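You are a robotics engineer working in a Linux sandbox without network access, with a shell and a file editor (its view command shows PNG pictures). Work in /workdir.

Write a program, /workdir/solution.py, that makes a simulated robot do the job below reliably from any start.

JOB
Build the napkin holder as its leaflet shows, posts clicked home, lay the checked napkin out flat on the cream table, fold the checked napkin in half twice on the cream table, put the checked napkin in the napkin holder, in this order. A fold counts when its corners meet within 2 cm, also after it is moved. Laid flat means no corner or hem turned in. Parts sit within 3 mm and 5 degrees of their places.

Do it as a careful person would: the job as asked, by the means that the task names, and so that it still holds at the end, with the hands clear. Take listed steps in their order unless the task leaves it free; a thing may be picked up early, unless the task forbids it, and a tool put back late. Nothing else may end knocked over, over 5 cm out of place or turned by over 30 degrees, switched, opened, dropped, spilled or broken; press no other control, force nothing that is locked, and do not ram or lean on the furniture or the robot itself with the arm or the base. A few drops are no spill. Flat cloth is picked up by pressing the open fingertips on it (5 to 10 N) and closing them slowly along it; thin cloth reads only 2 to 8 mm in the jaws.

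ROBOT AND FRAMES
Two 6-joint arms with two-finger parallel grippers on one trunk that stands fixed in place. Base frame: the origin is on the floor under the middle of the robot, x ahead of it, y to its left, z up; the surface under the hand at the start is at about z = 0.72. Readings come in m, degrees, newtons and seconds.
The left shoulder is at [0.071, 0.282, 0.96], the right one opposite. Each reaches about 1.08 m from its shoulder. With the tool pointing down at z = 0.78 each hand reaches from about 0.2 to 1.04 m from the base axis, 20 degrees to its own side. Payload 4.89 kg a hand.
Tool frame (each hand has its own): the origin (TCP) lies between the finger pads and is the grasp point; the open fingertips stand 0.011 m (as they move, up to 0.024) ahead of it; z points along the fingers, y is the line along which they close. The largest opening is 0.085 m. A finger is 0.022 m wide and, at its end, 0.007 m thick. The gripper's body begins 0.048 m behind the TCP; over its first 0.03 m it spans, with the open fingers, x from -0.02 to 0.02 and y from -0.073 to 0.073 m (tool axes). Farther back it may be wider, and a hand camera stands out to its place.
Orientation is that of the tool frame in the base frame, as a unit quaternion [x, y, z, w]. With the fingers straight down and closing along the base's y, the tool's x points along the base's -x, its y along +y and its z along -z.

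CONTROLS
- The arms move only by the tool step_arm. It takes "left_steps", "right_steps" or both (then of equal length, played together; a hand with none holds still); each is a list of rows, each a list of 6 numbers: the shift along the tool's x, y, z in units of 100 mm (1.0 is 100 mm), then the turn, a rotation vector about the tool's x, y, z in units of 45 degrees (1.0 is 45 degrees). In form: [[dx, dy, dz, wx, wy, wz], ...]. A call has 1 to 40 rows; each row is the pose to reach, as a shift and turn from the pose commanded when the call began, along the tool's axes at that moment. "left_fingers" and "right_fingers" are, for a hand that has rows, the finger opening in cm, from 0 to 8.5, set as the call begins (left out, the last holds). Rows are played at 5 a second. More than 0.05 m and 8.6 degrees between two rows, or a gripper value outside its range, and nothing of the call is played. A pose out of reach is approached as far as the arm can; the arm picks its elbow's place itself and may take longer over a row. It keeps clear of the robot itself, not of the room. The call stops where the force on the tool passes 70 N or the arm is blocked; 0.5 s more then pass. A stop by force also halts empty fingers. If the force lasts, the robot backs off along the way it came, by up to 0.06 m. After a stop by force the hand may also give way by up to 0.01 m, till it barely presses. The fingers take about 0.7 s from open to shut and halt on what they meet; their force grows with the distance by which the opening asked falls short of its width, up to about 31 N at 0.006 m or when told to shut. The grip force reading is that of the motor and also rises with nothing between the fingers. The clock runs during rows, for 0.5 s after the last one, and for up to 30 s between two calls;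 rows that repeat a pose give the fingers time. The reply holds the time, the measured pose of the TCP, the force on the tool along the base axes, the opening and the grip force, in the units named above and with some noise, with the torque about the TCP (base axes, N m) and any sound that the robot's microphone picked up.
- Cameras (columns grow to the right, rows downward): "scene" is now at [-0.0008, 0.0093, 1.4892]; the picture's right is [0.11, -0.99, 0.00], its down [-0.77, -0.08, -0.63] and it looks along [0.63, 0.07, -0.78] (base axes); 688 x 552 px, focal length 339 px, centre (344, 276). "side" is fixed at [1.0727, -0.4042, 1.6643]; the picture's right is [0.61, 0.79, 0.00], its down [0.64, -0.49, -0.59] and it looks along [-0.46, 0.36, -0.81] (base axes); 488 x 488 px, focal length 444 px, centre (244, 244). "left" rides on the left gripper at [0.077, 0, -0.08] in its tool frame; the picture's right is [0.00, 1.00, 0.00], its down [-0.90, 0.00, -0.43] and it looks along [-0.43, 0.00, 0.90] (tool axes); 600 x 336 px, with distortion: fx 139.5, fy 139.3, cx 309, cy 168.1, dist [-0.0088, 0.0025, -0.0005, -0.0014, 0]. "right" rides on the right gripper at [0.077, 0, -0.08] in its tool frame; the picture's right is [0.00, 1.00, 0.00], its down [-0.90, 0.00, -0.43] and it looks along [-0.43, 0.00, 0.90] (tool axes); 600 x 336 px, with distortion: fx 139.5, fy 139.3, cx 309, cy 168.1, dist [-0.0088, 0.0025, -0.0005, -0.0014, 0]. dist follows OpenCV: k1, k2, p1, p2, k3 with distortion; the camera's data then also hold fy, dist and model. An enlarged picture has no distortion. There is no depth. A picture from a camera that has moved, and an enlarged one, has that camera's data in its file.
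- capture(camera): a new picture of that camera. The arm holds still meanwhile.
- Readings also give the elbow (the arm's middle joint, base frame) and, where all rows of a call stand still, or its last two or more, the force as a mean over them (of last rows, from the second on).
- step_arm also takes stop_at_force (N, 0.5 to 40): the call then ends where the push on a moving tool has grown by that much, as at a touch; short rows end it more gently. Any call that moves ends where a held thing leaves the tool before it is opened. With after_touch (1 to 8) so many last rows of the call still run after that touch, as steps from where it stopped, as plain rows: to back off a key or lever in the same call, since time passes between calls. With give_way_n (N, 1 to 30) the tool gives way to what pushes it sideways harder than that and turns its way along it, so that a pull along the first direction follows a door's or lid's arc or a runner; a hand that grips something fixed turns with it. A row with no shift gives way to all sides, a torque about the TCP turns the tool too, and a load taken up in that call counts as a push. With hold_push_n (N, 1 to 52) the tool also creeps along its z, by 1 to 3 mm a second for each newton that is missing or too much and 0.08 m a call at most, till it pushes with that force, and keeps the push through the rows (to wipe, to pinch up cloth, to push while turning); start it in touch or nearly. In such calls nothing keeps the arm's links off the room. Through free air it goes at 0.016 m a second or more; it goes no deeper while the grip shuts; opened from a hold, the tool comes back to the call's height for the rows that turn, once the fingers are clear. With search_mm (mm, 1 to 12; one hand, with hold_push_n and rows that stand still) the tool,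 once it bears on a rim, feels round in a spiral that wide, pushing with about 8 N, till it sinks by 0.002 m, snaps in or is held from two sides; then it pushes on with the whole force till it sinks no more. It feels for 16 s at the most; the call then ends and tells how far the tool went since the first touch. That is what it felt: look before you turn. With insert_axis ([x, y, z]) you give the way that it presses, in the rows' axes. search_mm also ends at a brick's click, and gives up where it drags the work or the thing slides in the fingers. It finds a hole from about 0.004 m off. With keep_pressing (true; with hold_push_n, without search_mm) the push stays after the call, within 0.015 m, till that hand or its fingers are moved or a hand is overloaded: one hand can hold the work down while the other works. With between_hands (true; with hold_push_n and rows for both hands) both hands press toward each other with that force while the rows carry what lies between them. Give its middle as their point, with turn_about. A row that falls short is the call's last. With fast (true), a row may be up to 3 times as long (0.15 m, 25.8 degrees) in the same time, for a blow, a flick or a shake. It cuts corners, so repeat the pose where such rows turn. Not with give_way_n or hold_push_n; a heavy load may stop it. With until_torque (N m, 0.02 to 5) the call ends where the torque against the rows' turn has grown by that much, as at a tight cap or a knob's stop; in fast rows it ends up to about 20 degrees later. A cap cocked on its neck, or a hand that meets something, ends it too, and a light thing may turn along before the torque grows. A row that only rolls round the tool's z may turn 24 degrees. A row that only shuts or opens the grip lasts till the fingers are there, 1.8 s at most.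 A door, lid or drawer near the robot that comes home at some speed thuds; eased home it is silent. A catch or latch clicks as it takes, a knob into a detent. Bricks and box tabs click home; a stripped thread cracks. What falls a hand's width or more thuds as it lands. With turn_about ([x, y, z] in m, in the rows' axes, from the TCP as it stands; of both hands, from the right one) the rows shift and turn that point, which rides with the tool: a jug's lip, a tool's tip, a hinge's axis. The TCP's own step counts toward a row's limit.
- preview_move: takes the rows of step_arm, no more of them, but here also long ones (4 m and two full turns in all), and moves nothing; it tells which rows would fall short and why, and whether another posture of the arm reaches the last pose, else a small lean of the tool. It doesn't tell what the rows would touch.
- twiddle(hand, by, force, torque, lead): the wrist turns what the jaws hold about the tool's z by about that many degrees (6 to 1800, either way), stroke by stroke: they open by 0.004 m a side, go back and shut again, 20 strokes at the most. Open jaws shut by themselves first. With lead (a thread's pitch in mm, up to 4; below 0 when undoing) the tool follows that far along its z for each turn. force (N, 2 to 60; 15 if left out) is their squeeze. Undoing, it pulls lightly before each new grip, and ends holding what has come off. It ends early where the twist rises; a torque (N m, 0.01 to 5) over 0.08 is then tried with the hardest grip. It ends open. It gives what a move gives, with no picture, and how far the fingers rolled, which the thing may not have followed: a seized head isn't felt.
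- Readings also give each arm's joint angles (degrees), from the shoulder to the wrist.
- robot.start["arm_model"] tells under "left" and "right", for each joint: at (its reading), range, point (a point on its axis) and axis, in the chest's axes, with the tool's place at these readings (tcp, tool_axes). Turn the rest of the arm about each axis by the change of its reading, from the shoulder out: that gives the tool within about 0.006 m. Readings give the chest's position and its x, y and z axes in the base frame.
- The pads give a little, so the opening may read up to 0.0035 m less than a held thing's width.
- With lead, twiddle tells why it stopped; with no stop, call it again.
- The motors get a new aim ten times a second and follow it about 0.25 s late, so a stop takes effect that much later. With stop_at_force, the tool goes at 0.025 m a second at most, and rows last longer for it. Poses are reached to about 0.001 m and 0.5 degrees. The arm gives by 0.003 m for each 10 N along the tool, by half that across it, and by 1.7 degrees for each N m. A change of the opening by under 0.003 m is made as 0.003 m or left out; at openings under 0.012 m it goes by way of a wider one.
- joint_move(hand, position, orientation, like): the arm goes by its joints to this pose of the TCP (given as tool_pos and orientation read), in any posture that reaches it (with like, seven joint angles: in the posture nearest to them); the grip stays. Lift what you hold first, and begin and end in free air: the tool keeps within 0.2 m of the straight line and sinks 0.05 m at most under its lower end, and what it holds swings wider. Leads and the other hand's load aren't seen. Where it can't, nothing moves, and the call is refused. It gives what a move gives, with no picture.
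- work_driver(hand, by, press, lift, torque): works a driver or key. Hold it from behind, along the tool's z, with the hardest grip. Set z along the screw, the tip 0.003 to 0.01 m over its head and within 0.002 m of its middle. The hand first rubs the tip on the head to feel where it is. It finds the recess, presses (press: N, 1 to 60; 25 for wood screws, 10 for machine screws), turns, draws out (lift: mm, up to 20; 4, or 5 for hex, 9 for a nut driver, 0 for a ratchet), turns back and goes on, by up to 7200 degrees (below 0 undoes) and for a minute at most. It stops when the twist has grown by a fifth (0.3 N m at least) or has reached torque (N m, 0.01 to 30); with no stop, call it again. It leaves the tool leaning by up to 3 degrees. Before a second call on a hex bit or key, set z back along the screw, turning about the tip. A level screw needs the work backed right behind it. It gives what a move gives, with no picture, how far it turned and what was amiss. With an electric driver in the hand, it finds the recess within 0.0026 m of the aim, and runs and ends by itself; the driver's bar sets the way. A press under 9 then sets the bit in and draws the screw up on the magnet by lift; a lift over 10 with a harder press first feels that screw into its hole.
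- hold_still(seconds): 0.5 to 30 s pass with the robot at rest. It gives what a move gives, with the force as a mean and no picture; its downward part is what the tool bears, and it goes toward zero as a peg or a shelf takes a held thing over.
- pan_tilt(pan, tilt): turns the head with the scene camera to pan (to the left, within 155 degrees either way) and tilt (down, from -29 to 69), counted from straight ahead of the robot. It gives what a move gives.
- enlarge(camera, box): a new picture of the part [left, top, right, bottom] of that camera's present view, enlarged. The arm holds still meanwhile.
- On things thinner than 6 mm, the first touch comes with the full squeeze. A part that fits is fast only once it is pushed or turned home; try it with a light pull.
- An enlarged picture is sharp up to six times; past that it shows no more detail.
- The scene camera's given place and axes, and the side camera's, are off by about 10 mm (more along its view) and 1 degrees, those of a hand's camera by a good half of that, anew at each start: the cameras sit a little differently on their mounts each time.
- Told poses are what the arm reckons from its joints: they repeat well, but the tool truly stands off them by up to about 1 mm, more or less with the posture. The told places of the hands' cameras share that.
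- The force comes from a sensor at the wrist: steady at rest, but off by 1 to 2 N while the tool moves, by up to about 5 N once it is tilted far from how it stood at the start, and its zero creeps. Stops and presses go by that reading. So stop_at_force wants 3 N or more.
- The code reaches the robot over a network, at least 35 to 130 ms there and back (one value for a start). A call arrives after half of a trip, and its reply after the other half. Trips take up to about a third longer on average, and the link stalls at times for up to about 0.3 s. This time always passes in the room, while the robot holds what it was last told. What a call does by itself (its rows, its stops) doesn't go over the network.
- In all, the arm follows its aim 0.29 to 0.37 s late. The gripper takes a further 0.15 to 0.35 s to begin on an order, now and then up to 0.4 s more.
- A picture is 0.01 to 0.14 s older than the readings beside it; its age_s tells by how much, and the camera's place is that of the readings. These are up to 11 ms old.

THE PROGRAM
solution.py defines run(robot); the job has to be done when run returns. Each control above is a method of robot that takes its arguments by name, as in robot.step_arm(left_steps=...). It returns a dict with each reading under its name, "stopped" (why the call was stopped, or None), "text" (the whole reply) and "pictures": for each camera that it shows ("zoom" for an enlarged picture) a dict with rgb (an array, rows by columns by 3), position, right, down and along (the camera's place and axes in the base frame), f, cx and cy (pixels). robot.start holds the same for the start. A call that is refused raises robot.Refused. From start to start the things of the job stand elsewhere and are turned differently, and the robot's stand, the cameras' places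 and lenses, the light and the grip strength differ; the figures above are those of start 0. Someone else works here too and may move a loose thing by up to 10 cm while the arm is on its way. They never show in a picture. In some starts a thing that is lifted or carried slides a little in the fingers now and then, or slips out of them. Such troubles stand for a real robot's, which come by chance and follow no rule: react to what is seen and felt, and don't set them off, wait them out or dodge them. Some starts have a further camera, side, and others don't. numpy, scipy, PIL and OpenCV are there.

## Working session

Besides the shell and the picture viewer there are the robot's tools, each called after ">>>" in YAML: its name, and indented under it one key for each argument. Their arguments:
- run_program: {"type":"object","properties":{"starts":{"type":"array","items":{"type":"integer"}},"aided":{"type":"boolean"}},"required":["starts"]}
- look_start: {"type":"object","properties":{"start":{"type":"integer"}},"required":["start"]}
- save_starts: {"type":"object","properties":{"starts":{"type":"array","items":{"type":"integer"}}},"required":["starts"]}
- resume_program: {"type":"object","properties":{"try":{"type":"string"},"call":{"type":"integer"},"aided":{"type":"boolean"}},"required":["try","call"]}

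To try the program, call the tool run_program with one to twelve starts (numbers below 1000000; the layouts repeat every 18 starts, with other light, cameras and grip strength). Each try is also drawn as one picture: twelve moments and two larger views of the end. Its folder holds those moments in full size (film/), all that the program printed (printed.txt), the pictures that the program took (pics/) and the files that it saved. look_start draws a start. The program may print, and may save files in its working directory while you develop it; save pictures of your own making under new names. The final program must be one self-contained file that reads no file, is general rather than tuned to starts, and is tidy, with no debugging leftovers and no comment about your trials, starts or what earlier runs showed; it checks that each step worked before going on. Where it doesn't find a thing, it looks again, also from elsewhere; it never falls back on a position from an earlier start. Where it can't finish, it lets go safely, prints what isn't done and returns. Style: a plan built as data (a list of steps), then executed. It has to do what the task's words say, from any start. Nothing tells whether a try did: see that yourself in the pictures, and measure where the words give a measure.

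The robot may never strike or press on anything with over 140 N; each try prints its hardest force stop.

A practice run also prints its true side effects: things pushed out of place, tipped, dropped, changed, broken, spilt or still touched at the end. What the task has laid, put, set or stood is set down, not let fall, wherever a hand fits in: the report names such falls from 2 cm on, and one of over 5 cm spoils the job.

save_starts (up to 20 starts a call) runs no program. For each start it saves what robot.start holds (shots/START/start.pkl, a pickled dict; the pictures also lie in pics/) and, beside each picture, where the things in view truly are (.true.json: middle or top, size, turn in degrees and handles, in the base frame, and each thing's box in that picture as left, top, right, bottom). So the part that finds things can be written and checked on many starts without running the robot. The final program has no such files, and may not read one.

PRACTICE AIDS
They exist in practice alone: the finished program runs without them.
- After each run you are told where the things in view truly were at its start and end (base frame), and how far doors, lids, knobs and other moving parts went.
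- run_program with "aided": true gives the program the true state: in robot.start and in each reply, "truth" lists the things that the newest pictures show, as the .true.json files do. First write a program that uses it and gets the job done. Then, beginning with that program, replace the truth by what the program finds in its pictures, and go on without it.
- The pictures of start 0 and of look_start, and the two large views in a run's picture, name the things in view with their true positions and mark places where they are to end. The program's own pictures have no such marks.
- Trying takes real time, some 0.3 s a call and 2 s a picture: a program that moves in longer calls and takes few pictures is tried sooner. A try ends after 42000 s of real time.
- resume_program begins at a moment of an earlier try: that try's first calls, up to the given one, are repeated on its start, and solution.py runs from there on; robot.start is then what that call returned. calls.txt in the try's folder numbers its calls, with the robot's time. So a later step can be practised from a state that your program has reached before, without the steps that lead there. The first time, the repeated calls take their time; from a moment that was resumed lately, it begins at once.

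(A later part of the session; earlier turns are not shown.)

```bash
cd /workdir; cat src/flat.py
```

```text
# ---------------------------------------------------------------- turning the napkin on the table

def pivot(bench):
    """The place near the free spot where the napkin has most room to turn."""
    blocks = bench.blocks()[1:]
    return max((bench.spot + vec(-x, y, 0) for x, y in itertools.product((0, 0.02, 0.04), (0, 0.04, 0.08))),
               key=lambda place: min(leeway(place[None], blocks), 0.24) - 0.3 * norm(place - bench.spot))


def stroke_course(bench, tools, place, spin):
    return (swung(bench, tools, place, spin * share) for share in np.linspace(0, 1, 2 + int(abs(spin) / 15)))


def best_stroke(bench, depth, middle, place, angle):
    """The holds and tools with which both hands can turn the napkin by the largest share of the angle, and that share.
    `depth` tells how far points, counted from the napkin's middle, lie inside it."""
    blocks = bench.blocks()
    for strokes, radius, skew in itertools.product((1, 2, 3, 4), (0.11, 0.08), (0, 20, -20, 40, -40, 60, -60)):
        spin = angle / strokes
        line = 90 - spin / 2 + skew
        offsets = np.outer((radius, -radius), direction(line))
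        if abs(spin) / 2 + abs(skew) < 85 and depth(offsets).min() > 0.022 and inside(bench.table, middle + offsets).min() > 0.03:
            pairs = [{hand: Hold(middle + offset, direction(line + closing), STILL, NARROW) for hand, offset in zip(HANDS, offsets)}
                     for closing in (0, 90)]
            options = [(cost, holds, tools) for holds in pairs for cost, tools in takes(bench, holds)]
            for _, holds, tools in sorted(options, key=lambda option: option[0]):
                if passes(bench, tools, stroke_course(bench, tools, place, spin), blocks):
                    return holds, tools, spin
    raise Trouble("the hands cannot turn the napkin")


def turn_napkin(bench, napkin, place, angle):
    """Press both hands on the napkin, slide it to that place and turn it there, stroke by stroke."""
    middle, done = at_height(napkin.middle, TABLE), 0.0
    bench.turns += 1
    while middle is not place or abs(angle - done) > 1:
        holds, tools, spin = best_stroke(
            bench, lambda offsets: napkin.depth(napkin.middle + offsets @ turn(UP, done)), middle, place, angle - done)
        dbg_plan('turn', tools)
        note('plan turn', round(angle), round(spin), place[:2])
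        hover(bench, tools, holds)
        press_on(bench, tools, PUSH)
        level = at_height(place, np.mean([fingertips(bench, hand)[2] for hand in HANDS]))
        if move_hands(bench, list(stroke_course(bench, present(bench, HANDS), level, spin)), 0.07, hold_push_n=PUSH)["stopped"]:
            raise Trouble("the hands met something while they turned the napkin")
        move_hands(bench, [raised(present(bench, HANDS), 0.06)], 0.12)
        lift_off(bench, HANDS)
        middle, done, bench.napkin = place, done + spin, place
        bench.hems = [turn(UP, spin) @ hem for hem in bench.hems]
        bench.trail = None if bench.trail is None else turn(UP, spin) @ bench.trail


# ---------------------------------------------------------------- laying the napkin out flat

NEARLY = 0.87
Drape = collections.namedtuple("Drape", "drop span length width")
CONE, TRIANGLE, SQUARE = Drape(0.42, 0, 0.45, 0.18), Drape(0.235, 0.42, 0.25, 0.46), Drape(0.3, 0.29, SIDE, SIDE)
# The stops that draw the napkin onto the table, as (share of the way, share of the drop).
DRAWING = ((0.24, 0.93), (0.52, 0.62), (0.76, 0.35), (1, 0.11), (0.99, 0.02))
# A grasp with a `twist` can be had only once the napkin is turned by that angle.
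Grasp = collections.namedtuple("Grasp", "cost shape holds front twist", defaults=(None,))
Landing = collections.namedtuple("Landing", "cost way centre run scraped")
Round = collections.namedtuple("Round", "cost grasp tools spin landing")


def beak_hold(tip, inset=0.028):
    """A pinch that folds the tip along its middle."""
    return Hold(tip.place - tip.out * inset, np.cross(UP, tip.out), STILL, 0.05)


def corner_hold(tip, inset=0.035):
    """A pinch in which the outer finger draws a corner inward."""
    return Hold(tip.place - tip.out * inset, -tip.out, -tip.out * 0.023, 0.046)


def hem_grasps(bench, napkin, cost, holds, front):
    """The napkin hangs open from the two ends of a hem. They are taken as they lie or after the napkin is turned."""
    for pair in either_hand(*holds):
        yield Grasp(cost, SQUARE, pair, front)
    for way in (0, -90):
        twist, place = wrap(way - heading(front)), pivot(bench)
        spin = turn(UP, twist)
        moved = (hold._replace(point=place + spin @ (hold.point - napkin.middle), across=spin @ hold.across, drag=spin @ hold.drag)
                 for hold in holds)
        for pair in either_hand(*moved):
            yield Grasp(cost + 0.15 + abs(twist) / 1500 + 0.4 * bench.turns, SQUARE, pair, direction(way), twist)


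def square_grasps(bench, napkin, stubborn):
    """What is turned in falls open if it hangs at the bottom, so the hem with the truest corners is taken. A corner that
    stays tucked under can be swept out once the napkin is laid on its other face."""
    corners, tips = napkin.corners, napkin.tips()
    gaps = [norm(tip.place - corner) + max(0, abs(tip.angle - 100) - 12) / 1200 for tip, corner in zip(tips, corners)]
    for k in range(4):
        if max(gaps[k], gaps[k - 1]) < 0.085:
            holds = [corner_hold(tip) if tip.angle > 70 else beak_hold(tip) for tip in (tips[k], tips[k - 1])]
            cost, front = 16 * (gaps[k] + gaps[k - 1]), unit(corners[k] - corners[k - 3])
            yield from hem_grasps(bench, napkin, cost, holds, front)
            if stubborn and napkin.share > NEARLY:
                yield from hem_grasps(bench, napkin, cost - 1.5, holds, -front)


def triangle_grasps(bench, napkin, ends, lenience):
    """Where the napkin lies folded from corner to corner, its short sides are hems, and the upper of its two apexes is wanted.
    Which kind of pinch leaves the lower one behind depends on the weave, so they are tried in turn."""
    up = unit(np.cross(UP, ends[0].place - ends[1].place))
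    up *= np.sign(up @ (napkin.middle - ends[0].place))
    apex = napkin.tip(up)
    hold = (corner_hold, beak_hold)[len(bench.missed) % 2](napkin.top_corner(apex))._replace(single=True)
    for end, far_end in (ends, ends[::-1]):
        side = apex.place - end.place
        if side @ up > 0.165 * lenience and apex.angle < 135 / lenience and 0.24 * lenience < norm(side) < 0.35:
            cost, front = 0.7 + 6 * abs(SIDE - norm(side)) + max(0, end.angle - 65) / 60, unit(np.cross(UP, side))
            yield from hem_grasps(bench, napkin, cost, (hold, beak_hold(end)), front * np.sign(front @ (end.place - far_end.place)))


def chord_grasps(bench, napkin):
    """A cone has a corner at each end, and hung from these it becomes a triangle, if at times a crumpled one."""
    longest = max((direction(angle) for angle in range(0, 180, 10)), key=lambda way: np.ptp(napkin.rim @ way))
    ends = sorted((napkin.tip(way) for way in (longest, -longest)), key=lambda end: -end.place[1])
    chord, lenience = ends[0].place - ends[1].place, 0.84 if bench.rounds[-1:] == [TRIANGLE] else 1
    sides = list(triangle_grasps(bench, napkin, ends, lenience)) if 0.38 * lenience < napkin.share < 0.65 and norm(chord) > 0.34 else []
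    cost, holds = 1.9 + 8 * max(0, 0.42 - norm(chord)) + 0.8 * bool(sides), dict(zip(HANDS, map(beak_hold, ends)))
    return sides + [Grasp(cost, TRIANGLE, holds, unit(np.cross(UP, chord)) * sense) for sense in (1, -1) if norm(chord) > 0.36]


def within_walls(bench, hold):
    """The hold, moved off the holder's sides if it lies on the plate."""
    if not on_holder(bench, hold.point):
        return hold
    return hold._replace(point=apply(bench.holder, apply(np.linalg.inv(bench.holder), hold.point).clip(-0.04, 0.04)))


def cone_grasps(bench, napkin):
    """Hung from any tip, the napkin becomes a cone; if no tip can be had, its middle has to do. Where cones do not open
    it, its layers are parted there."""
    parting = len(list(itertools.takewhile(lambda shape: shape is CONE, bench.rounds[::-1]))) % 4 == 3 and len(bench.missed) < 3
    knot = napkin.plan.places(np.argwhere(napkin.stripes).mean(0)) if napkin.stripes.any() else napkin.middle
    tips = {tuple(tip.place.round(2)): tip for tip in (napkin.tip(direction(angle)) for angle in range(0, 360, 10))}
    deepest = napkin.plan.places(np.unravel_index(napkin.depths.argmax(), napkin.depths.shape))
    for hand, tip in itertools.product(HANDS, tips.values()):
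        free = norm(tip.place - knot) if bench.trail is None else (tip.place - napkin.middle) @ bench.trail
        yield Grasp(3.9 - 4 * min(free, 0.25) + max(0, tip.angle - 85) / 60, CONE, {hand: beak_hold(tip)}, tip.out)
    for hand, angle in itertools.product(HANDS, (0, 90)):
        way = direction(angle + 30 * len(bench.missed))
        hold = within_walls(bench, beak_hold(Tip(deepest, way, 360), 0))._replace(single=parting)
        yield Grasp(2.4 if parting else 8, CONE, {hand: hold}, way)


def unfolding_grasps(bench, napkin):
    """A folded napkin falls open when it is lifted by its top layer, on the side where its hems lie."""
    front = unit(sum(bench.hems))
    if len(bench.hems) == 1:
        tips = (napkin.tip(unit(front + np.cross(UP, front) * side)) for side in (1, -1))
        return hem_grasps(bench, napkin, 0, [corner_hold(tip, 0.045)._replace(single=True) for tip in tips], front)
    tip, misses = napkin.tip(front), len(bench.missed)
    holds = corner_hold(tip), beak_hold(tip, 0.06), corner_hold(tip, 0.1), beak_hold(tip, 0.12)
    hold = within_walls(bench, holds[misses % 4])._replace(single=misses < 4)
    return [Grasp(0, CONE, {hand: hold}, front) for hand in HANDS]


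def grasps_on(bench, napkin):
    """The ways to take the napkin, best first. What has been tried in vain since the last cone counts for less."""
    tried = list(itertools.takewhile(lambda shape: shape is not CONE, bench.rounds[::-1]))
    found = [*cone_grasps(bench, napkin), *chord_grasps(bench, napkin), *(unfolding_grasps(bench, napkin) if bench.hems else ()),
             *(square_grasps(bench, napkin, bench.nearly >= 2) if napkin.share > 0.56 else ())]

    def cost(grasp):
        missed = sum(shape is grasp.shape and (grasp.twist is not None or norm(hold.point - place) < 0.03)
                     for hold in grasp.holds.values() for shape, place in bench.missed)
        again = grasp.shape is SQUARE and tried[:1] == [SQUARE] and bench.trail is not None \
            and turn(UP, grasp.twist or 0) @ bench.trail @ grasp.front < -0.7
        return (grasp.cost + 0.4 * missed + (1.3 * (napkin.share < 0.7) + 0.1 * again) * tried.count(grasp.shape)
                + 4 * (grasp.shape is not SQUARE and napkin.share > 0.75))

    def on_table(hold):
        return inside(bench.table, hold.point + np.outer((-0.03, 0.03), hold.across)).min() > 0.008

    return sorted((grasp._replace(cost=cost(grasp)) for grasp in found if all(map(on_table, grasp.holds.values()))),
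                  key=lambda grasp: grasp.cost)


def landings(bench, shape):
    """Where and which way that shape could be drawn onto the table; over its edge is best, which scrapes the cloth smooth."""
    blocks = bench.blocks()[1:]
    for angle, x, y, drag in itertools.product(range(0, 360, 30), (0, -0.04, 0.04), (0, 0.07, 0.14), (0.17, 0.13, 0.09, 0.05, 0.01)):
        way, centre, run = direction(angle), bench.spot + vec(x, y, 0), shape.length / 2 + drag
        foot, rim = rim_of(centre - way * run, way, 0, shape.width), rim_of(centre, way, shape.length, shape.width)
        overhang = -inside(bench.table, foot)
        scraped = bool(overhang.min() > 0.015)
        if (drag < 0.1 or scraped and shape is SQUARE) and (shape is not CONE or overhang.max() < 0) \
                and clearance(bench, rim, blocks) > 0.005 and leeway(foot, blocks) > 0.015:
            askew = abs(wrap(angle, 90)) / 300 if shape is SQUARE else abs(wrap(angle - 90 * (shape is CONE), 180)) / 100
            yield Landing(1.2 * norm(centre - bench.spot) + max(3 * (0.09 - drag), (drag - 0.09) / 2) + askew
                          + (0.35 if shape is SQUARE else 0.15) * (not scraped) + 5 * max(0, 0.07 - leeway(rim, blocks)),
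                          way, centre, run, scraped)


def course(bench, plan, tools, spread=0.0):
    """The stops that hang the napkin up and those that draw it onto the table."""
    shape, (_, way, centre, run, scraped) = plan.grasp.shape, plan.landing
    start, hang = held_line(tools)[0], centre - way * run
    top, length = max(0.33, shape.drop + 0.075), run + shape.length / 2 - 0.035
    lifting = (swung(bench, tools, start + along * (hang - start) + UP * z * top, plan.spin * spun, spread=-0.006)
               for along, z, spun in ((0.02, 0.18, 0), (0.1, 0.5, 0.1), (0.35, 0.85, 0.4), (0.7, 1, 0.75), (1, 1, 1)))
    laying = (swung(bench, tools, hang + way * along * length + UP * z * shape.drop, plan.spin, spread=spread)
              for along, z in ((0, 1.13),) + ((0, 0.88),) * scraped + DRAWING)
    return lifting, laying


def feasible(bench, plan, start, stops, blocks):
    """Can the hands pass the stops and then open on the table?"""
    stops, kept = itertools.tee(stops)
    if not passes(bench, start, stops, blocks):
        return False
    ends = {hand: shifted(tool, ironing(tool, plan.landing.centre)) for hand, tool in list(kept)[-1].items()}
    return all(bench.room(hand, tool, IRON, blocks[1:]) > 0 for tools in (ends, withdrawn(ends)) for hand, tool in tools.items())


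def rounds_for(bench, grasp, places):
    """All the rounds that begin with that grasp, feasible or not."""
    for (cost, tools), landing in itertools.product(takes(bench, grasp.holds), places):
        spin = wrap(heading(landing.way) - heading(grasp.front))
        if abs(spin) < (180 if len(tools) == 1 else 115 if grasp.twist is None else 5):
            yield Round(grasp.cost + 0.1 * cost + landing.cost + abs(spin) / 700, grasp, tools, spin, landing)


def best_round(bench, napkin):
    """The cheapest round that the arms can do."""
    blocks, best = bench.blocks(), None
    places = {shape: list(landings(bench, shape)) for shape in (CONE, TRIANGLE, SQUARE)}
    for grasp in grasps_on(bench, napkin):
        limit = np.inf if best is None else best.cost
        if grasp.cost > limit:
            break
        for plan in sorted((plan for plan in rounds_for(bench, grasp, places[grasp.shape]) if plan.cost < limit), key=lambda plan: plan.cost):
            tools = dragged(plan.tools, grasp.holds)
            if feasible(bench, plan, tools, itertools.chain(*course(bench, plan, tools, 0.01)), blocks):
                best = plan
                break
    if best is None:
        raise Trouble("no hand reaches the napkin")
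    return best


def catch(bench, napkin, hand, tool, hold):
    """Pinch with one hand, with a wider bite each time that the cloth does not buckle; tells whether it has what it wants."""
    inward = unit(at_height(napkin.middle - hold.point, 0))
    for wider in (0, 0.01, 0.02):
        bite = hold.bite + wider
        start = shifted(tool, inward * wider / 2 + tool[:3, 2] * (tip_reach(hold.bite) - tip_reach(bite)))
        if wider:
            glide(bench, [raised({hand: start}, 0.07)], 0.12, fingers=bite)
        push = LIGHT if hold.single and not wider else PUSH
        press_on(bench, {hand: start}, push)
        caught = pinch(bench, {hand: hold._replace(drag=hold.drag * bite / hold.bite)}, push)
        if caught and not (hold.single and bench.rig.opening(hand) > TWO_LAYERS):
            return True
        iron_out(bench, [hand], napkin.middle)
        if caught:
            break
    return False


def take_up(bench, napkin, plan):
    shape, holds = plan.grasp.shape, plan.grasp.holds
    hover(bench, plan.tools, holds)
    for hand in sorted(holds, key=lambda hand: not holds[hand].single):
        if not catch(bench, napkin, hand, plan.tools[hand], holds[hand]):
            bench.missed.append((shape, holds[hand].point))
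            if bench.pinches:
                iron_out(bench, bench.pinches, napkin.middle)
            raise Trouble("the fingers did not catch the cloth as they should")
    bench.missed, bench.hems, bench.turns = [], [], 0
    bench.rounds.append(shape)
    bench.flipped = shape is SQUARE and (held_line(plan.tools)[0] - napkin.middle) @ plan.grasp.front < 0
    bench.nearly *= not bench.flipped
    return present(bench, plan.tools)


def spread_out(bench, napkin, plan):
    """One round: pinch the napkin up, let it hang, taut if from two hands, and draw it onto the table."""
    shape, landing = plan.grasp.shape, plan.landing
    dbg_round(plan)
    tools, spread = take_up(bench, napkin, plan), 0.0
    carry(bench, list(course(bench, plan, tools)[0]), 0.2)
    if len(tools) == 2:
        slack = max(0.01, shape.span / 2 - norm(held_line(tools)[1]))
        most = next((most for most in (slack, slack / 2) if feasible(
            bench, plan, present(bench, tools), course(bench, plan, tools, most)[1], bench.blocks())), 0.01)
        spread = draw_taut(bench, most + 0.008) - 0.008
        dbg_hang(bench)
    bench.napkin, bench.trail = landing.centre, -landing.way
    carry(bench, list(course(bench, plan, tools, spread)[1]), 0.16)
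    dbg_hands(bench, 'laid', list(tools) if shape is SQUARE else [])
    iron_out(bench, list(tools), landing.centre)
    lift_off(bench, tools)


def sweeps(bench, napkin):
    """Holds for the places where the cloth falls short of its square: one fingertip holds it down while the other strokes
    outward over what is turned in. Much that is missing lies underneath, and would only be creased, unless the napkin has
    just been turned over."""
    gaps, points, holds = napkin.gaps(), [], []
    faults = [gap for gap, blunt in zip(gaps, napkin.bluntness()) if gap[0] > 0.007 and blunt + gap[0] / 3 > 0.006]
    for gap, point, out in sorted(faults + [gap for gap in gaps[4:] if gap[0] > 0.012], key=lambda gap: -gap[0]):
        ray = point - np.outer(np.arange(np.clip(2 * gap + 0.012, 0.068, 0.13), 0.2, 0.002) - NARROW / 2, out)
        start = ray[np.argmax(napkin.depth(ray) > 0.015)]
        worthwhile = gap < 0.036 and napkin.share > 0.9 or bench.flipped and (point - napkin.middle) @ bench.trail > 0
        if all(norm(point - taken) > 0.07 for taken in points):
            points.append(point)
            if worthwhile and inside(bench.table, point) > 0:
                holds.append(Hold(start, out, out * (WIDE - NARROW) / 2, NARROW, WIDE))
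    return holds[:6]


def pulls(bench, napkin):
    """If the napkin lies askew, the turn in which both hands draw its shorter diagonal out."""
    short, long = sorted(napkin.corners[:2] - napkin.corners[2:], key=norm)
    skew, centre = norm(long) - norm(short), napkin.corners.mean(0)
    holds = [Hold(centre + out * 0.13, np.cross(UP, out), out * (skew / 4 + 0.002), NARROW, NARROW) for out in (unit(short), -unit(short))]
    note('skew', round(skew, 3))
    return [option[1:] for option in two_handed(bench, holds)[:1]] if skew > 0.02 and napkin.share > 0.92 else []


def well_placed(bench, napkin):
    return inside(bench.table, napkin.corners).min() > 0.003 and not (napkin.flat and first_fold(bench, napkin) is None)


def smooth(bench, napkin):
    """Sweep out what is turned in and pull the napkin square, for as long as that helps."""
    before = np.inf
    while napkin.share > (0.78 if bench.flipped else 0.9):
        note('blunt', (1000 * napkin.bluntness()).round(), napkin.flat, 'flipped' * bool(bench.flipped))
        if napkin.share > 0.9 and not well_placed(bench, napkin):
            turn_napkin(bench, napkin, bench.spot + napkin.middle - napkin.corners.mean(0),
                        -wrap(heading(napkin.corners[0] - napkin.corners[1]), 90))
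            napkin, bench.turns = see_napkin(bench), 0
        missing, holds, pull = sum(max(0, gap) for gap, _, _ in napkin.gaps()), sweeps(bench, napkin), pulls(bench, napkin)
        if not holds + pull or missing > 0.8 * before:
            break
        for share, tools in itertools.chain(shared_out(bench, holds), pull):
            dbg_plan('sweep', tools)
            hover(bench, tools, share)
            press_on(bench, tools, PUSH)
            move_hands(bench, [dragged(present(bench, tools), share)], 0.015,
                       fingers=max(hold.end for hold in share.values()), hold_push_n=PUSH)
            move_hands(bench, [raised(present(bench, tools), 0.06)], 0.12)
            lift_off(bench, tools)
        napkin, before = see_napkin(bench), missing
        if napkin.flat and napkin.share > 0.975 and well_placed(bench, napkin):
            break
    bench.nearly += napkin.share > NEARLY
    return napkin


def lay_flat(bench):
    """Spread and smooth the napkin, round by round, till its whole square shows within reach."""
    bench.rounds, bench.missed, bench.turns, bench.nearly, smoothed = [], [], 0, 0, None
    for _ in range(40):
        dbg_cap()
        try:
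            napkin = last_seen(bench)
            if smoothed != len(bench.rounds):
                smoothed = len(bench.rounds)
                napkin = smooth(bench, napkin)
            if napkin.flat and well_placed(bench, napkin):
                bench.seen, bench.hems, bench.missed, bench.flipped = napkin, [], [], False
                return
            plan = best_round(bench, napkin)
            if plan.grasp.twist is None:
                spread_out(bench, napkin, plan)
            else:
                turn_napkin(bench, napkin, pivot(bench), plan.grasp.twist)
        except Trouble as trouble:
            print(f"spreading the napkin: {trouble}")
            note('TROUBLE', trouble)
            free_hands(bench)
    raise Trouble("the napkin does not come flat")
```

```bash
cd /workdir; cat tmp/tips.py; cat tmp/lay.py; cat src/dev.py; python3 tmp/lay.py 091 v | tail -60
```

```text
"montage of close-ups with true corners: tips.py tag out [crop]"
import sys,glob,pickle,cv2,numpy as np
sys.path.insert(0,'/workdir')
def load(f):
    v=pickle.load(open(f,'rb'))[0]; m=pickle.load(open(f[:-1],'rb')); return v,m
def proj(v,p):
    l=(p-v['frame'][:3,3])@v['frame'][:3,:3]; return v['centre']+v['f']*l[...,:2]/l[...,2:]
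if __name__=='__main__':
    tags=sys.argv[1].split(','); half=float(sys.argv[2]); S=int(sys.argv[3]); cols=int(sys.argv[4]); ims=[]
    for f in sorted(f for t in tags for f in glob.glob(f'runs/09*/t*_{t}.pkl')):
        v,m=load(f); c=m['corners']; px=proj(v,c); mid=px.mean(0); r=half*v['f']/np.linalg.norm(c.mean(0)-v['frame'][:3,3]); k=S/2/r
        M=np.array([[k,0,S/2-k*mid[0]],[0,k,S/2-k*mid[1]]]); im=cv2.warpAffine(v['rgb'][:,:,::-1],M,(S,S),flags=cv2.INTER_CUBIC)
        for i,p in enumerate(px): q=tuple((M@np.r_[p,1]).round().astype(int)); cv2.circle(im,q,2,(0,0,255),-1); cv2.putText(im,str(i),(q[0]+3,q[1]-3),0,.35,(0,255,255),1)
        cv2.putText(im,f"{f.split('start')[1][:9]} {1000*max(np.linalg.norm(a-b) for a in c for b in c):.0f}",(3,14),0,.5,(0,0,255),1); ims.append(im)
    ims+=[ims[0]*0]*(-len(ims)%cols)
    cv2.imwrite('tmp/k.png',np.vstack([np.hstack(ims[i:i+cols]) for i in range(0,len(ims),cols)]))
"offsets by layer (bottom..top) in (u toward free end, v out of the hem side, z)"
import sys,glob,pickle,re,numpy as np
np.set_printoptions(suppress=True,linewidth=200)
rows={}
for d in sorted(glob.glob(f'runs/{sys.argv[1]}_start*')):
    order=None; flat=None; way=None; step=''; n=0; k=0
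    for l in open(d+'/log.txt'):
        if l.startswith('#'): n=int(l.split()[0][1:]); continue
        l=l[6:].strip()
        if l.startswith('STEP'): step=l[5:].rsplit(' ',1)[0]; k=0 if 'again' in step else k
        if l.startswith('cloth') and step.startswith('lay'):
            try: flat=np.array(pickle.load(open(f'{d}/d{int(l.split()[1]):03d}_state.pk','rb'))['truth']['own_corners'])
            except Exception as e: flat=None; err=e
        if l.startswith('plan') and step=='fold the napkin in half':
            a=np.radians(float(l.split()[5])); inner=None if flat is None else set(np.argsort(flat@(np.cos(a),np.sin(a),0))[2:]); order=None
        if l.startswith('pinch') and 'again' in step: k+=1
        if l.startswith('TIP') and l.split()[1] in ('shut0','hang0','loose0','stow0','end0'):
            tag=l.split()[1]; m=pickle.load(open(f'{d}/t{n:04d}_{tag}.pk','rb')); c=m['corners']; T=m['tools']
            if tag!='end0':
                tips=[t[:3,3]+t[:3,2]*.024 for t in T.values()]; tips.sort(key=lambda p:np.linalg.norm((p-c.mean(0))[:2])); v=(tips[0]-tips[1])*(1,1,0); v/=np.linalg.norm(v); u=np.cross((0,0,1),v); u*=-np.sign(u[0]); o=tips[0]
            else: v,u=m['hems']; o=m['holder'][:3,3]
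            if tag=='shut0':
                if inner is None: print(d,'no flat',err); order=None; continue
                front=set(np.argsort(c@u)[:2]); order=[(front-inner).pop(),(front&inner).pop(),(inner-front).pop(),({0,1,2,3}-inner-front).pop()]; print(d[5:],n,'order',list(map(int,order)),'pinches',k)
            if order is None: continue
            r=1000*(c[order]-o)@np.array([u,v,(0,0,1)]).T; rows.setdefault(tag,[]).append(r)
            if 'v' in sys.argv: print(f'   {tag:7s}',' '.join('(%4d %4d %4d)'%tuple(np.round(x)) for x in r),l.split()[2])
for tag,r in rows.items():
    r=np.array(r); print(tag,len(r),'median',' '.join('(%4d %4d %4d)'%tuple(np.round(x)) for x in np.median(r,0)))
    if tag!='shut0':
        r=r-r.mean(1,keepdims=True); print('      rel   ',' '.join('(%4d %4d %4d)'%tuple(np.round(x)) for x in np.median(r,0)),' mad',' '.join('(%2d %2d %2d)'%tuple(np.round(x)) for x in 1.48*np.median(abs(r-np.median(r,0)),0)))
import os, time, pickle, traceback
np.set_printoptions(precision=4, suppress=True, linewidth=150)
START = int(os.getcwd().split('start')[-1].split('_')[0]) if 'start' in os.getcwd() else -1
T0 = time.time()
_call = Rig.call
def _logged(self, name, **k):
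    r = _call(self, name, **k)
    self.n = getattr(self, 'n', 0) + 1
    extra = [l for l in r['text'].split('\n') if not l.startswith(('t:', 'left_', 'right_', 'chest', 'head', 'left j', 'right j')) and 'times; it has' not in l]
    with open('log.txt', 'a') as f:
        f.write(f"#{self.n} t={self.state['t']} real={time.time()-T0:.0f} {name} " + str({a: (len(b) if a.endswith('_steps') else b) for a, b in k.items()}) + ''.join(
            f" | {h[0]} {self.state[h+'_tool_pos']} F{self.state[h+'_ft_force']} o={self.state[h+'_opening']} g={self.state[h+'_gripper_force']}" for h in HANDS if h + '_steps' in k) + ' ' + ' / '.join(extra) + '\n')
    return r
Rig.call = _logged
def note(*a):
    with open('log.txt', 'a') as f:
        print('   >>', *a, file=f)
def truth(rig, name):
    return [t for t in rig.state.get('truth', []) if t['name'] == name]
def snap(rig, cam, p, rad, tag):
    "dev picture about world point p"
    if cam in HANDS:
        c = dict(f=139.5, cx=309, cy=168); d = apply(np.linalg.inv(rig.tool(cam)), p) - vec(.077, 0, -.08)
        v = vec(d[1], d @ vec(-.903, 0, -.43), d @ vec(-.43, 0, .903)); W, H = 600, 336
    else:
        if not hasattr(rig, 'sc') or rig.sc[0] != rig.state['head pan, tilt']:
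            rig.sc = rig.state['head pan, tilt'], rig.call('capture', camera='scene')['pictures']['scene']
        c = rig.sc[1]; d = p - c['position']; v = vec(d @ c['right'], d @ c['down'], d @ c['along']); H, W = c['rgb'].shape[:2]
    u = c['cx'] + c['f'] * v[0] / v[2]; w = c['cy'] + c['f'] * v[1] / v[2]; r = c['f'] * rad / v[2]
    rx = min(r * W / H, W / 2); r = min(r, H / 2); u = np.clip(u, rx, W - rx); w = np.clip(w, r, H - r)
    pic = rig.call('enlarge', camera=cam, box=[int(u - rx), int(w - r), int(u + rx), int(w + r)])['pictures']['zoom']
    cv2.imwrite(f's{rig.n:03d}_{tag}.png', pic['rgb'][:, :, ::-1])
    return pic
def dbg(view, tag, *things):
    global DBG
    DBG = globals().get('DBG', 0) + 1
    k = 2 if tag == 'stock' else 1
    im = cv2.resize(view.rgb, None, fx=k, fy=k, interpolation=cv2.INTER_CUBIC)
    for shape, frame in things:
        for p in visible_edges(view, shape, frame, [t for t in things if t[0] is not shape])[1]:
            cv2.circle(im, (int((p[0] * k + (k - 1) / 2) * 8), int((p[1] * k + (k - 1) / 2) * 8)), 5, (0, 255, 0), -1, cv2.LINE_AA, 3)
    cv2.imwrite(f'd{DBG:03d}_{tag}.jpg', im[:, :, ::-1])
    pickle.dump((dict(rgb=view.rgb, told=view.told, frame=view.frame, f=view.f, centre=view.centre, white=view.white, fingers=[(s.boxes, f) for s, f in view.fingers]), [(s.boxes, f) for s, f in things]), open(f'd{DBG:03d}_{tag}.pkl', 'wb'))
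    note('pic', DBG, tag)
LAST = {}
def _px(napkin, p):
    c = napkin.plan.cells(p); return int((napkin.plan.count - c[1]) * 2), int((napkin.plan.count - c[0]) * 2)
def dbg_cloth(bench, view, napkin, whole):
    global DBG
    DBG = globals().get('DBG', 0) + 1
    t = truth(bench.rig, 'checked napkin'); t = t[0] if t else None
    pickle.dump((dict(rgb=view.rgb, told=view.told, frame=view.frame, f=view.f, centre=view.centre, white=view.white, fingers=[(s.boxes, f) for s, f in view.fingers]), []), open(f'd{DBG:03d}_cloth.pkl', 'wb'))
    pickle.dump(dict(truth=t, table=bench.table, holder=bench.holder, spot=bench.spot, trail=bench.trail, back=(bench.back, bench.back_end), middle=None if napkin is None else napkin.middle, call=bench.rig.n, fitted=list(bench.fitted), eyes={h: (e.mount, e.trim, e.white, e.lens.f, e.lens.centre) for h, e in bench.eyes.items()}, more={k: v for k, v in vars(bench).items() if k not in ('rig', 'eyes', 'fitted', 'loose', 'load', 'rounds', 'seen')}), open(f'd{DBG:03d}_state.pk', 'wb'))
    if napkin is None:
        cv2.imwrite(f'c{DBG:03d}.jpg', view.rgb[:, :, ::-1]); return note('pic', DBG, 'no napkin')
    im = np.nan_to_num(napkin.plan.draw(view, view.rgb.astype(np.float32)))[::-1, ::-1, ::-1].astype(np.uint8)
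    im = cv2.resize(im, None, fx=2, fy=2, interpolation=cv2.INTER_CUBIC)
    for p in napkin.rim[::3]: cv2.circle(im, _px(napkin, p), 1, (0, 255, 255), -1)
    sq = napkin.share > 0.6
    if sq: cv2.polylines(im, [np.array([_px(napkin, p) for p in napkin.corners])], True, (0, 160, 0), 1)
    for k, p in enumerate(t['own_corners'] if t else []): cv2.circle(im, _px(napkin, np.array(p)), 5, (0, 0, 255), 2); cv2.putText(im, str(k), _px(napkin, np.array(p) + (0.01, 0, 0)), 0, 0.6, (0, 0, 255), 2)
    _, a, b = napkin.box()
    text = f"#{bench.rig.n} a={napkin.share:.3f} box={norm(a):.3f}x{norm(b):.3f}" + (f" gap={max(g[0] for g in napkin.gaps()):.3f}" if sq else '') + (f" open={t['lies_open']} top={t['top_z']}" if t else '')
    u, v = _px(napkin, napkin.middle); u, v = np.clip(u, 270, 630), np.clip(v, 270, 630)
    LAST.update(im=im, napkin=napkin, name=f'c{DBG:03d}.jpg', crop=(slice(v - 270, v + 270), slice(u - 270, u + 270)))
    cv2.putText(im, text, (u - 268, v + 262), 0, 0.48, (0, 0, 0), 3); cv2.putText(im, text, (u - 268, v + 262), 0, 0.48, (255, 255, 255), 1)
    cv2.imwrite(LAST['name'], im[LAST['crop']])
    c = np.array(t['own_corners']) if t else None
    note('cloth', DBG, text, '' if whole else 'CUT', '' if t is None else f"d={[round(1000 * norm(c[i] - c[j])) for i, j in ((0, 1), (1, 2), (2, 3), (3, 0), (0, 2), (1, 3))]} z={(1000 * (c[:, 2] - TABLE)).round().astype(int).tolist()}")
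def dbg_plan(tag, tools):
    for hand, T in tools.items():
        p = apply(T, UP * 0.02); y = T[:3, 1] * (0.008 if tag == 'sweep' else 0.028)
        if LAST and LAST['napkin'] is not None:
            cv2.line(LAST['im'], _px(LAST['napkin'], p - y), _px(LAST['napkin'], p + y), (255, 0, 255) if hand == 'left' else (0, 255, 0), 3)
            cv2.imwrite(LAST['name'], LAST['im'][LAST['crop']])
    note(tag, [(h[0], T[:2, 3].round(3).tolist(), round(swing_and_yaw(T[:3, :3])[1]), round(np.degrees(np.arccos(min(1, -T[2, 2]))))) for h, T in tools.items()])
def dbg_map(free):
    cv2.imwrite('map.png', cv2.resize(free[::-1, ::-1].astype(np.uint8) * 255, None, fx=2, fy=2, interpolation=cv2.INTER_NEAREST))
def dbg_hands(bench, tag, hands, box=(195, 90, 425, 280)):
    if not DETAIL: return
    for h in hands:
        pic = bench.rig.call('enlarge', camera=h, box=list(box))['pictures']['zoom']
        cv2.imwrite(f's{bench.rig.n:03d}{h[0]}_{tag}.jpg', pic['rgb'][:, 60:-60, ::-1])
        t = truth(bench.rig, 'checked napkin')
        if t:
            c = np.array(t[0]['own_corners']); k = apply(np.linalg.inv(bench.rig.tool(h)), c) * 1000
            note(tag, 'o', bench.rig.opening(h), ((c - (0, 0, TABLE)) * 1000).round().astype(int).tolist(), 'd', [round(1000 * norm(c[i] - c[j])) for i, j in ((0, 1), (1, 2), (2, 3), (3, 0), (0, 2), (1, 3))], 'tool', k[np.linalg.norm(k, axis=1) < 50].round().astype(int).tolist())
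DETAIL = False
def dbg_cap():
    if time.time() - T0 > CAP: raise TimeUp()
class TimeUp(Exception): pass

CAP = 6800
def dbg_hang(bench):
    if not DETAIL: return
    rig = bench.rig; p = (rig.place('left') + rig.place('right')) / 2 - UP * 0.17
    if 'side' in rig.robot.start['pictures']:
        c = rig.robot.start['pictures']['side']; d = p - c['position']; v = vec(d @ c['right'], d @ c['down'], d @ c['along'])
        r = c['f'] * 0.3 / v[2]; u, w = (np.clip(c[k] + c['f'] * v[i] / v[2], r, 488 - r) for i, k in enumerate(('cx', 'cy')))
        pic = rig.call('enlarge', camera='side', box=[int(u - r), int(w - r), int(u + r), int(w + r)])['pictures']['zoom']
        cv2.imwrite(f's{rig.n:03d}s_hang.jpg', pic['rgb'][:, :, ::-1])
    try: snap(rig, 'scene', p, 0.25, 'hang')
    except Exception as e: note('snap', e)
RNG = np.random.default_rng(START + 1)
def variant(name, options):
    choice = options[RNG.integers(len(options))]
    note('variant', name, choice)
    return choice
def dbg_round(plan):
    dbg_plan('round', plan.tools)
    grasp, L = plan.grasp, plan.landing
    note('plan', {CONE: 'cone', TRIANGLE: 'tri', SQUARE: 'sq'}[grasp.shape], round(plan.cost, 2), round(grasp.cost, 2), '', 'scrape' * L.scraped, ''.join('d' if norm(h.drag) else 'b' for h in grasp.holds.values()), 'push', 6, 'spin', round(plan.spin), 'way', round(heading(L.way)), 'run', round(L.run - grasp.shape.length / 2, 2), L.centre[:2])
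AGAIN = True
def dbg_again():
    note('FINISHED', round(time.time() - T0))
    if AGAIN and time.time() - T0 < CAP - 900: raise Spoilt('once more')
def dbg_even(bench, napkin, holds):
    if not DETAIL or len(bench.hems) > 1: return
    out = []
    for h, hold in holds.items():
        view = bench.eyes[h].look(area(hold.point, 0.1, 0)); p = at_height(fingertips(bench, h), TABLE + 0.003); inw = unit(at_height(napkin.middle - p, 0))
        d = [stripe_offset(view, p + hold.across * s * (CHECK - hold.bite / 2), hold.across * s, inw * 0.012) for s in (1, -1)]
        out.append([None if x is None else round(1000 * x, 1) for x in d])
    note('even', out, 'across', hold.across[:2].round(2))
def dbg_parallax(bench, napkin):
    if not DETAIL: return
    global DBG
    for y in (0.2, -0.2):
        m = at_height(napkin.middle, TABLE); look_down(bench, m + LEFT * y, 0.42)
        h = min(HANDS, key=lambda h: norm(bench.rig.place(h) - m - LEFT * y)); view = bench.eyes[h].look(area(m, 0.22, 0)); DBG += 1
        pickle.dump((dict(rgb=view.rgb, told=view.told, frame=view.frame, f=view.f, centre=view.centre, white=view.white, fingers=[(s.boxes, f) for s, f in view.fingers]), []), open(f'd{DBG:03d}_par.pkl', 'wb'))

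def dbg_corner(view):
    global DBG
    if not DETAIL: return
    DBG += 1
    cv2.imwrite(f'k{DBG:03d}.png', view.rgb[:, :, ::-1])
    pickle.dump((dict(rgb=view.rgb, told=view.told, frame=view.frame, f=view.f, centre=view.centre, white=view.white, fingers=[(s.boxes, f) for s, f in view.fingers]), []), open(f'd{DBG:03d}_corner.pkl', 'wb'))
def dbg_result(bench, across, height):
    t = truth(bench.rig, 'checked napkin'); c = np.array(t[0]['own_corners']) if t else np.zeros((4, 3))
    note('RESULT', DBG, 'across %.0f rise %.0f' % (1000 * across, 1000 * height), 'true', round(1000 * max(norm(a - b) for a in c for b in c)), 'xy', round(1000 * max(norm((a - b)[:2]) for a in c for b in c)), 'z', (1000 * (c[:, 2] - .733)).round().astype(int).tolist())

def keep(bench, view, tag, **more):
    t = truth(bench.rig, 'checked napkin'); c = np.array(t[0]['own_corners']) if t else None
    name = f't{bench.rig.n:04d}_{tag}'
    cv2.imwrite(name + '.jpg', view.rgb[:, :, ::-1])
    pickle.dump((dict(rgb=view.rgb, told=view.told, frame=view.frame, f=view.f, centre=view.centre, white=view.white, fingers=[(s.boxes, f) for s, f in view.fingers]), []), open(name + '.pkl', 'wb'))
    pickle.dump(dict(corners=c, hems=bench.hems, holder=bench.holder, tools=present(bench, HANDS), **more), open(name + '.pk', 'wb'))
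    if c is not None: note('TIP', tag, round(1000 * max(norm(a - b) for a in c for b in c)), ((c - (0, 0, TABLE)) * 1000).round().astype(int).tolist())
def dbg_tip(bench, tag, hems, offset, cams=1):
    if not hems: return
    order = sorted(HANDS, key=lambda h: -fingertips(bench, h) @ hems[0]); p = fingertips(bench, order[0]) + hems[0] * 0.012 + offset
    for k, h in enumerate(order[:cams]): keep(bench, bench.eyes[h].look(p + SIGNS * 0.03), f'{tag}{k}', tip=p)
    if cams > 2: keep(bench, View(snap(bench.rig, 'scene', p, 0.08, tag)), f'{tag}2', tip=p)
def dbg_low(bench, tip, out, *views):
    for k, view in enumerate(views): keep(bench, view, f'end{k}', tip=tip)
    blocks = bench.blocks()
    for lean, angle, hand, side in itertools.product((15, 30, 0), (0, 25, -25, 45, -45), HANDS[::-1], (90, -90)):
        arm, eye, way = bench.rig.arms[hand], bench.eyes[hand], direction(heading(out) + angle)
        axes = leaning(-way, lean) @ facing(heading(way) + side)
        tool = pose(tip - way * 0.32 + UP * 0.14 - axes @ eye.mount[:3, 3], axes)
        if bench.room(hand, tool, WIDE, blocks) > 0.012 and arm.margin(tool) > 8:
            bench.take_over(hand); bench.travel(hand, tool, fingers=WIDE)
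            return keep(bench, eye.look(area(tip, 0.05)), 'end2', tip=tip)
    note('no low view')
def _safe(f):
    def g(*a, **k):
        try: return f(*a, **k)
        except Exception as e: note('DEBUGFAIL', f.__name__, repr(e)[:150])
    return g
dbg_result, dbg_corner, dbg_even, dbg_parallax, dbg, dbg_cloth, dbg_plan, dbg_hands, dbg_hang, dbg_round, dbg_map = map(_safe, (dbg_result, dbg_corner, dbg_even, dbg_parallax, dbg, dbg_cloth, dbg_plan, dbg_hands, dbg_hang, dbg_round, dbg_map))
dbg_tip, dbg_low = map(_safe, (dbg_tip, dbg_low))
   hang0   ( -16   24 -136) ( -10   11 -158) (  -7    7 -152) (  22   15 -149) 42
   loose0  ( 126   29  -13) ( 151   11  -13) ( 153   15  -13) ( 151   21   -6) 31
   stow0   ( -13   22 -144) ( -12   11 -161) (  -9    8 -157) (   9   20 -149) 26
   end0    (  71   88    1) (  87   78    1) (  84   73    2) (  76   85   15) 21
091_start164 832 order [2, 1, 0, 3] pinches 2
   shut0   (-145   22   10) (-150   21    3) ( 150   23   -3) ( 148   19    9) 300
   hang0   ( -25   23 -143) (  -8   14 -155) (   9   20 -153) (  23   21 -142) 48
   loose0  ( 137   28  -12) ( 152   16  -12) ( 152   24   -5) ( 148   19    7) 24
   stow0   (  -9   32 -145) (  -2   19 -159) (  12   34 -147) (  20   27 -144) 29
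   end0    (  73   94    1) (  85   83    1) (  78   95    7) (  72   88   18) 22
091_start164 1200 order [2, 3, 0, 1] pinches 2
   shut0   (-149    8    7) (-153    8   -3) ( 151   12   -1) ( 145   15   -3) 304
   hang0   ( -24   11 -151) (  -7    7 -153) (   4   10 -155) (   6   14 -151) 30
   loose0  ( 145   16  -12) ( 154    5  -10) ( 153   15   -9) ( 152   16   -9) 14
   stow0   ( -13   18 -156) (  -1    9 -161) (   0   18 -158) (   1   20 -154) 17
   end0    (  79   80    1) (  87   70    5) (  87   76    6) (  83   76    6) 14
091_start165 581 order [3, 0, 1, 2] pinches 1
   shut0   (-151   17    2) (-155   16   -3) ( 148   20   -3) ( 149   17   -3) 304
   hang0   ( -17   17 -151) (  -2   16 -156) (   5   17 -156) (   6   17 -153) 23
   loose0  ( 146   19  -12) ( 150   18  -11) ( 152   18  -11) ( 151   16  -10) 6
   stow0   ( -13   16 -156) (  -2   16 -159) (   3   17 -159) (   5   19 -155) 18
   end0    (  83   85    1) (  86   85    3) (  86   83    4) (  84   82    5) 5
091_start165 900 order [1, 2, 3, 0] pinches 2
   shut0   (-143   24    0) (-155   22   -2) ( 144   21    4) ( 143   22   13) 299
   hang0   ( -16   21 -140) (  -5   19 -155) (  15   18 -144) (  36   13 -143) 53
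   loose0  ( 129   30   -9) ( 145   24   -2) ( 145   24    3) ( 147   17    6) 27
   stow0   (  -4   25 -141) (   7   27 -151) (  18   25 -141) (  29   22 -141) 34
   end0    (  57  103    4) (  69   98   14) (  67   99   15) (  61   97   22) 19
091_start166 706 order [1, 2, 3, 0] pinches 3
   shut0   (-151   18   -3) (-154   21   -4) ( 144   19    4) ( 149   22    5) 303
   hang0   (  -8   20 -148) (   4   18 -157) (  13    8 -152) (  24   17 -149) 33
   loose0  ( 141   24  -13) ( 155   16  -12) ( 151   12   -4) ( 150   22   -2) 18
   stow0   (   2   18 -151) (   8   18 -161) (  14    7 -157) (  23   23 -149) 22
   end0    (  73   92    1) (  83   87    3) (  82   75   10) (  78   91   10) 20
091_start166 1306 order [3, 0, 1, 2] pinches 1
   shut0   (-146   11    2) (-160   14   -5) ( 140   25   -5) ( 136   38   -5) 300
   hang0   ( -17   12 -145) (  -9    6 -168) (   0   15 -143) (  14   33 -139) 46
   loose0  ( 146   13   -8) ( 169    3   -6) ( 151   14   -7) ( 137   36  -12) 46
   stow0   ( -18    6 -149) ( -70  -72 -194) ( -71  -72 -183) (  13   32 -149) 140
091_start167 501 order [2, 1, 0, 3] pinches 2
   shut0   (-147   16    3) (-150   20   -4) ( 151    8   -4) ( 153   14   -4) 303
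   hang0   ( -17   10 -150) (  -6   15 -152) (   5   10 -152) (  16   17 -149) 34
   loose0  ( 141   19  -13) ( 148   17  -11) ( 149   13  -10) ( 148   19  -10) 10
   stow0   (  -8   21 -152) (  -2   18 -158) (   6   20 -152) (  14   25 -150) 22
   end0    (  73   91    1) (  83   85    4) (  78   85    4) (  79   86    5) 12
091_start167 825 order [3, 2, 1, 0] pinches 2
   shut0   (-144   21    2) (-154   18   -4) ( 152    9   -3) ( 151    5    0) 306
   hang0   ( -12   15 -150) (   3   11 -157) (  11   11 -156) (  14    9 -153) 27
   loose0  ( 143   19  -12) ( 154   14   -7) ( 154   14   -6) ( 152   12   -4) 14
   stow0   ( -10   16 -153) (   0   15 -160) (  12   13 -159) (  14   14 -156) 24
   end0    (  73   91    1) (  83   86    8) (  84   85    8) (  82   82   11) 16
shut0 20 median (-147   19    1) (-154   16   -3) ( 150   15   -3) ( 145   19   -2)
hang0 20 median ( -13   16 -150) (  -4   13 -156) (   6   11 -153) (  16   15 -149)
      rel    ( -15    2    3) (  -5   -1   -4) (   5   -1   -2) (  16    1    2)  mad ( 2  4  3) ( 4  4  3) ( 3  3  2) ( 8  4  2)
loose0 20 median ( 141   19  -12) ( 152   14  -11) ( 152   15   -9) ( 149   17   -7)
      rel    (  -7    3   -2) (   4   -2    0) (   3   -1    1) (   1    1    2)  mad ( 3  3  2) ( 2  5  2) ( 2  4  1) ( 1  4  2)
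stow0 19 median ( -10   18 -152) (   0   15 -161) (   4   17 -158) (  13   20 -152)
      rel    ( -10    2    4) (  -4   -2   -4) (   3   -1   -2) (  12    2    3)  mad ( 2  4  3) ( 3  6  3) ( 3  3  3) ( 5  3  2)
end0 17 median (  74   89    1) (  83   85    3) (  84   82    7) (  80   82    8)
      rel    (  -6    5   -4) (   4   -1    0) (   3   -1    1) (   0   -1    3)  mad ( 2  1  2) ( 2  4  1) ( 2  2  1) ( 2  3  3)
```

```bash
cd /workdir; python3 tmp/tips.py end0 0.035 320 5; cp tmp/k.png tmp/k0.png; python3 tmp/tips.py end1 0.035 320 5; cp tmp/k.png tmp/k1.png; python3 tmp/tips.py end2 0.035 320 5; cp tmp/k.png tmp/k2.png; python3 tmp/lay.py 091 v | grep -E "^091|end0"; grep RESULT runs/091*/log.txt
```

```text
091_start156 719 order [0, 3, 2, 1] pinches 1
   end0    (  78   87    1) (  89   81    3) (  85   80    9) (  86   79   10) 14
091_start156 1301 order [3, 2, 1, 0] pinches 5
091_start157 1000 order [3, 0, 1, 2] pinches 1
   end0    (  75   78    1) (  82   83    2) (  82   78    3) (  75   81   19) 18
091_start158 419 order [2, 1, 0, 3] pinches 3
   end0    (  74   91    2) (  82   84    1) (  84   87    2) (  80   82    4) 11
091_start159 1081 order [2, 3, 0, 1] pinches 2
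   end0    (  73   83    3) (  86   69    9) (  87   79    8) (  81   77    8) 20
091_start160 551 order [3, 0, 1, 2] pinches 6
091_start161 651 order [2, 1, 0, 3] pinches 2
   end0    (  74   93    1) (  80   86    3) (  79   82    4) (  79   75    5) 19
091_start161 1096 order [1, 2, 3, 0] pinches 3
   end0    (  74   83    1) (  83   85    4) (  82   72    7) (  80   83    5) 15
091_start162 479 order [0, 1, 2, 3] pinches 2
   end0    (  79   92    1) (  86   87    3) (  87   89    4) (  87   86    7) 12
091_start162 1110 order [1, 0, 3, 2] pinches 6
   end0    (  69   89    9) (  84   85    7) (  85   71    9) (  82   83    7) 25
091_start163 1073 order [2, 1, 0, 3] pinches 8
   end0    (  77   87    5) (  72   77   14) (  69   84   15) (  78   78   19) 17
091_start164 530 order [1, 2, 3, 0] pinches 5
   end0    (  71   88    1) (  87   78    1) (  84   73    2) (  76   85   15) 21
091_start164 832 order [2, 1, 0, 3] pinches 2
   end0    (  73   94    1) (  85   83    1) (  78   95    7) (  72   88   18) 22
091_start164 1200 order [2, 3, 0, 1] pinches 2
   end0    (  79   80    1) (  87   70    5) (  87   76    6) (  83   76    6) 14
091_start165 581 order [3, 0, 1, 2] pinches 1
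   end0    (  83   85    1) (  86   85    3) (  86   83    4) (  84   82    5) 5
091_start165 900 order [1, 2, 3, 0] pinches 2
   end0    (  57  103    4) (  69   98   14) (  67   99   15) (  61   97   22) 19
091_start166 706 order [1, 2, 3, 0] pinches 3
   end0    (  73   92    1) (  83   87    3) (  82   75   10) (  78   91   10) 20
091_start166 1306 order [3, 0, 1, 2] pinches 1
091_start167 501 order [2, 1, 0, 3] pinches 2
   end0    (  73   91    1) (  83   85    4) (  78   85    4) (  79   86    5) 12
091_start167 825 order [3, 2, 1, 0] pinches 2
   end0    (  73   91    1) (  83   86    8) (  84   85    8) (  82   82   11) 16
end0 17 median (  74   89    1) (  83   85    3) (  84   82    7) (  80   82    8)
runs/091_start156/log.txt:   >> RESULT 91 across 1 rise 8 true 14 xy 12 z [0, 9, 8, 2]
runs/091_start157/log.txt:   >> RESULT 114 across 18 rise 21 true 18 xy 9 z [1, 2, 18, 0]
runs/091_start158/log.txt:   >> RESULT 74 across 12 rise 2 true 11 xy 11 z [1, 0, 1, 3]
runs/091_start159/log.txt:   >> RESULT 119 across 14 rise 9 true 20 xy 19 z [7, 7, 2, 8]
runs/091_start161/log.txt:   >> RESULT 90 across 11 rise 1 true 19 xy 19 z [3, 2, 0, 4]
runs/091_start161/log.txt:   >> RESULT 117 across 1 rise 3 true 15 xy 14 z [4, 0, 3, 6]
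runs/091_start162/log.txt:   >> RESULT 78 across 10 rise 5 true 12 xy 11 z [0, 2, 3, 6]
runs/091_start162/log.txt:   >> RESULT 114 across 1 rise 8 true 25 xy 25 z [6, 8, 6, 8]
runs/091_start163/log.txt:   >> RESULT 107 across 1 rise 16 true 17 xy 11 z [14, 13, 4, 18]
runs/091_start164/log.txt:   >> RESULT 84 across 17 rise 17 true 21 xy 21 z [14, 0, 0, 1]
runs/091_start164/log.txt:   >> RESULT 102 across 22 rise 13 true 22 xy 16 z [6, 0, 0, 17]
runs/091_start164/log.txt:   >> RESULT 124 across 10 rise 9 true 14 xy 13 z [5, 5, 0, 4]
runs/091_start165/log.txt:   >> RESULT 105 across 5 rise 3 true 5 xy 4 z [2, 3, 4, 0]
runs/091_start165/log.txt:   >> RESULT 124 across 21 rise 23 true 19 xy 13 z [21, 3, 13, 14]
runs/091_start166/log.txt:   >> RESULT 92 across 9 rise 8 true 20 xy 18 z [9, 0, 2, 9]
runs/091_start167/log.txt:   >> RESULT 81 across 13 rise 6 true 12 xy 12 z [3, 3, 0, 4]
runs/091_start167/log.txt:   >> RESULT 100 across 13 rise 11 true 16 xy 13 z [10, 7, 7, 0]
```

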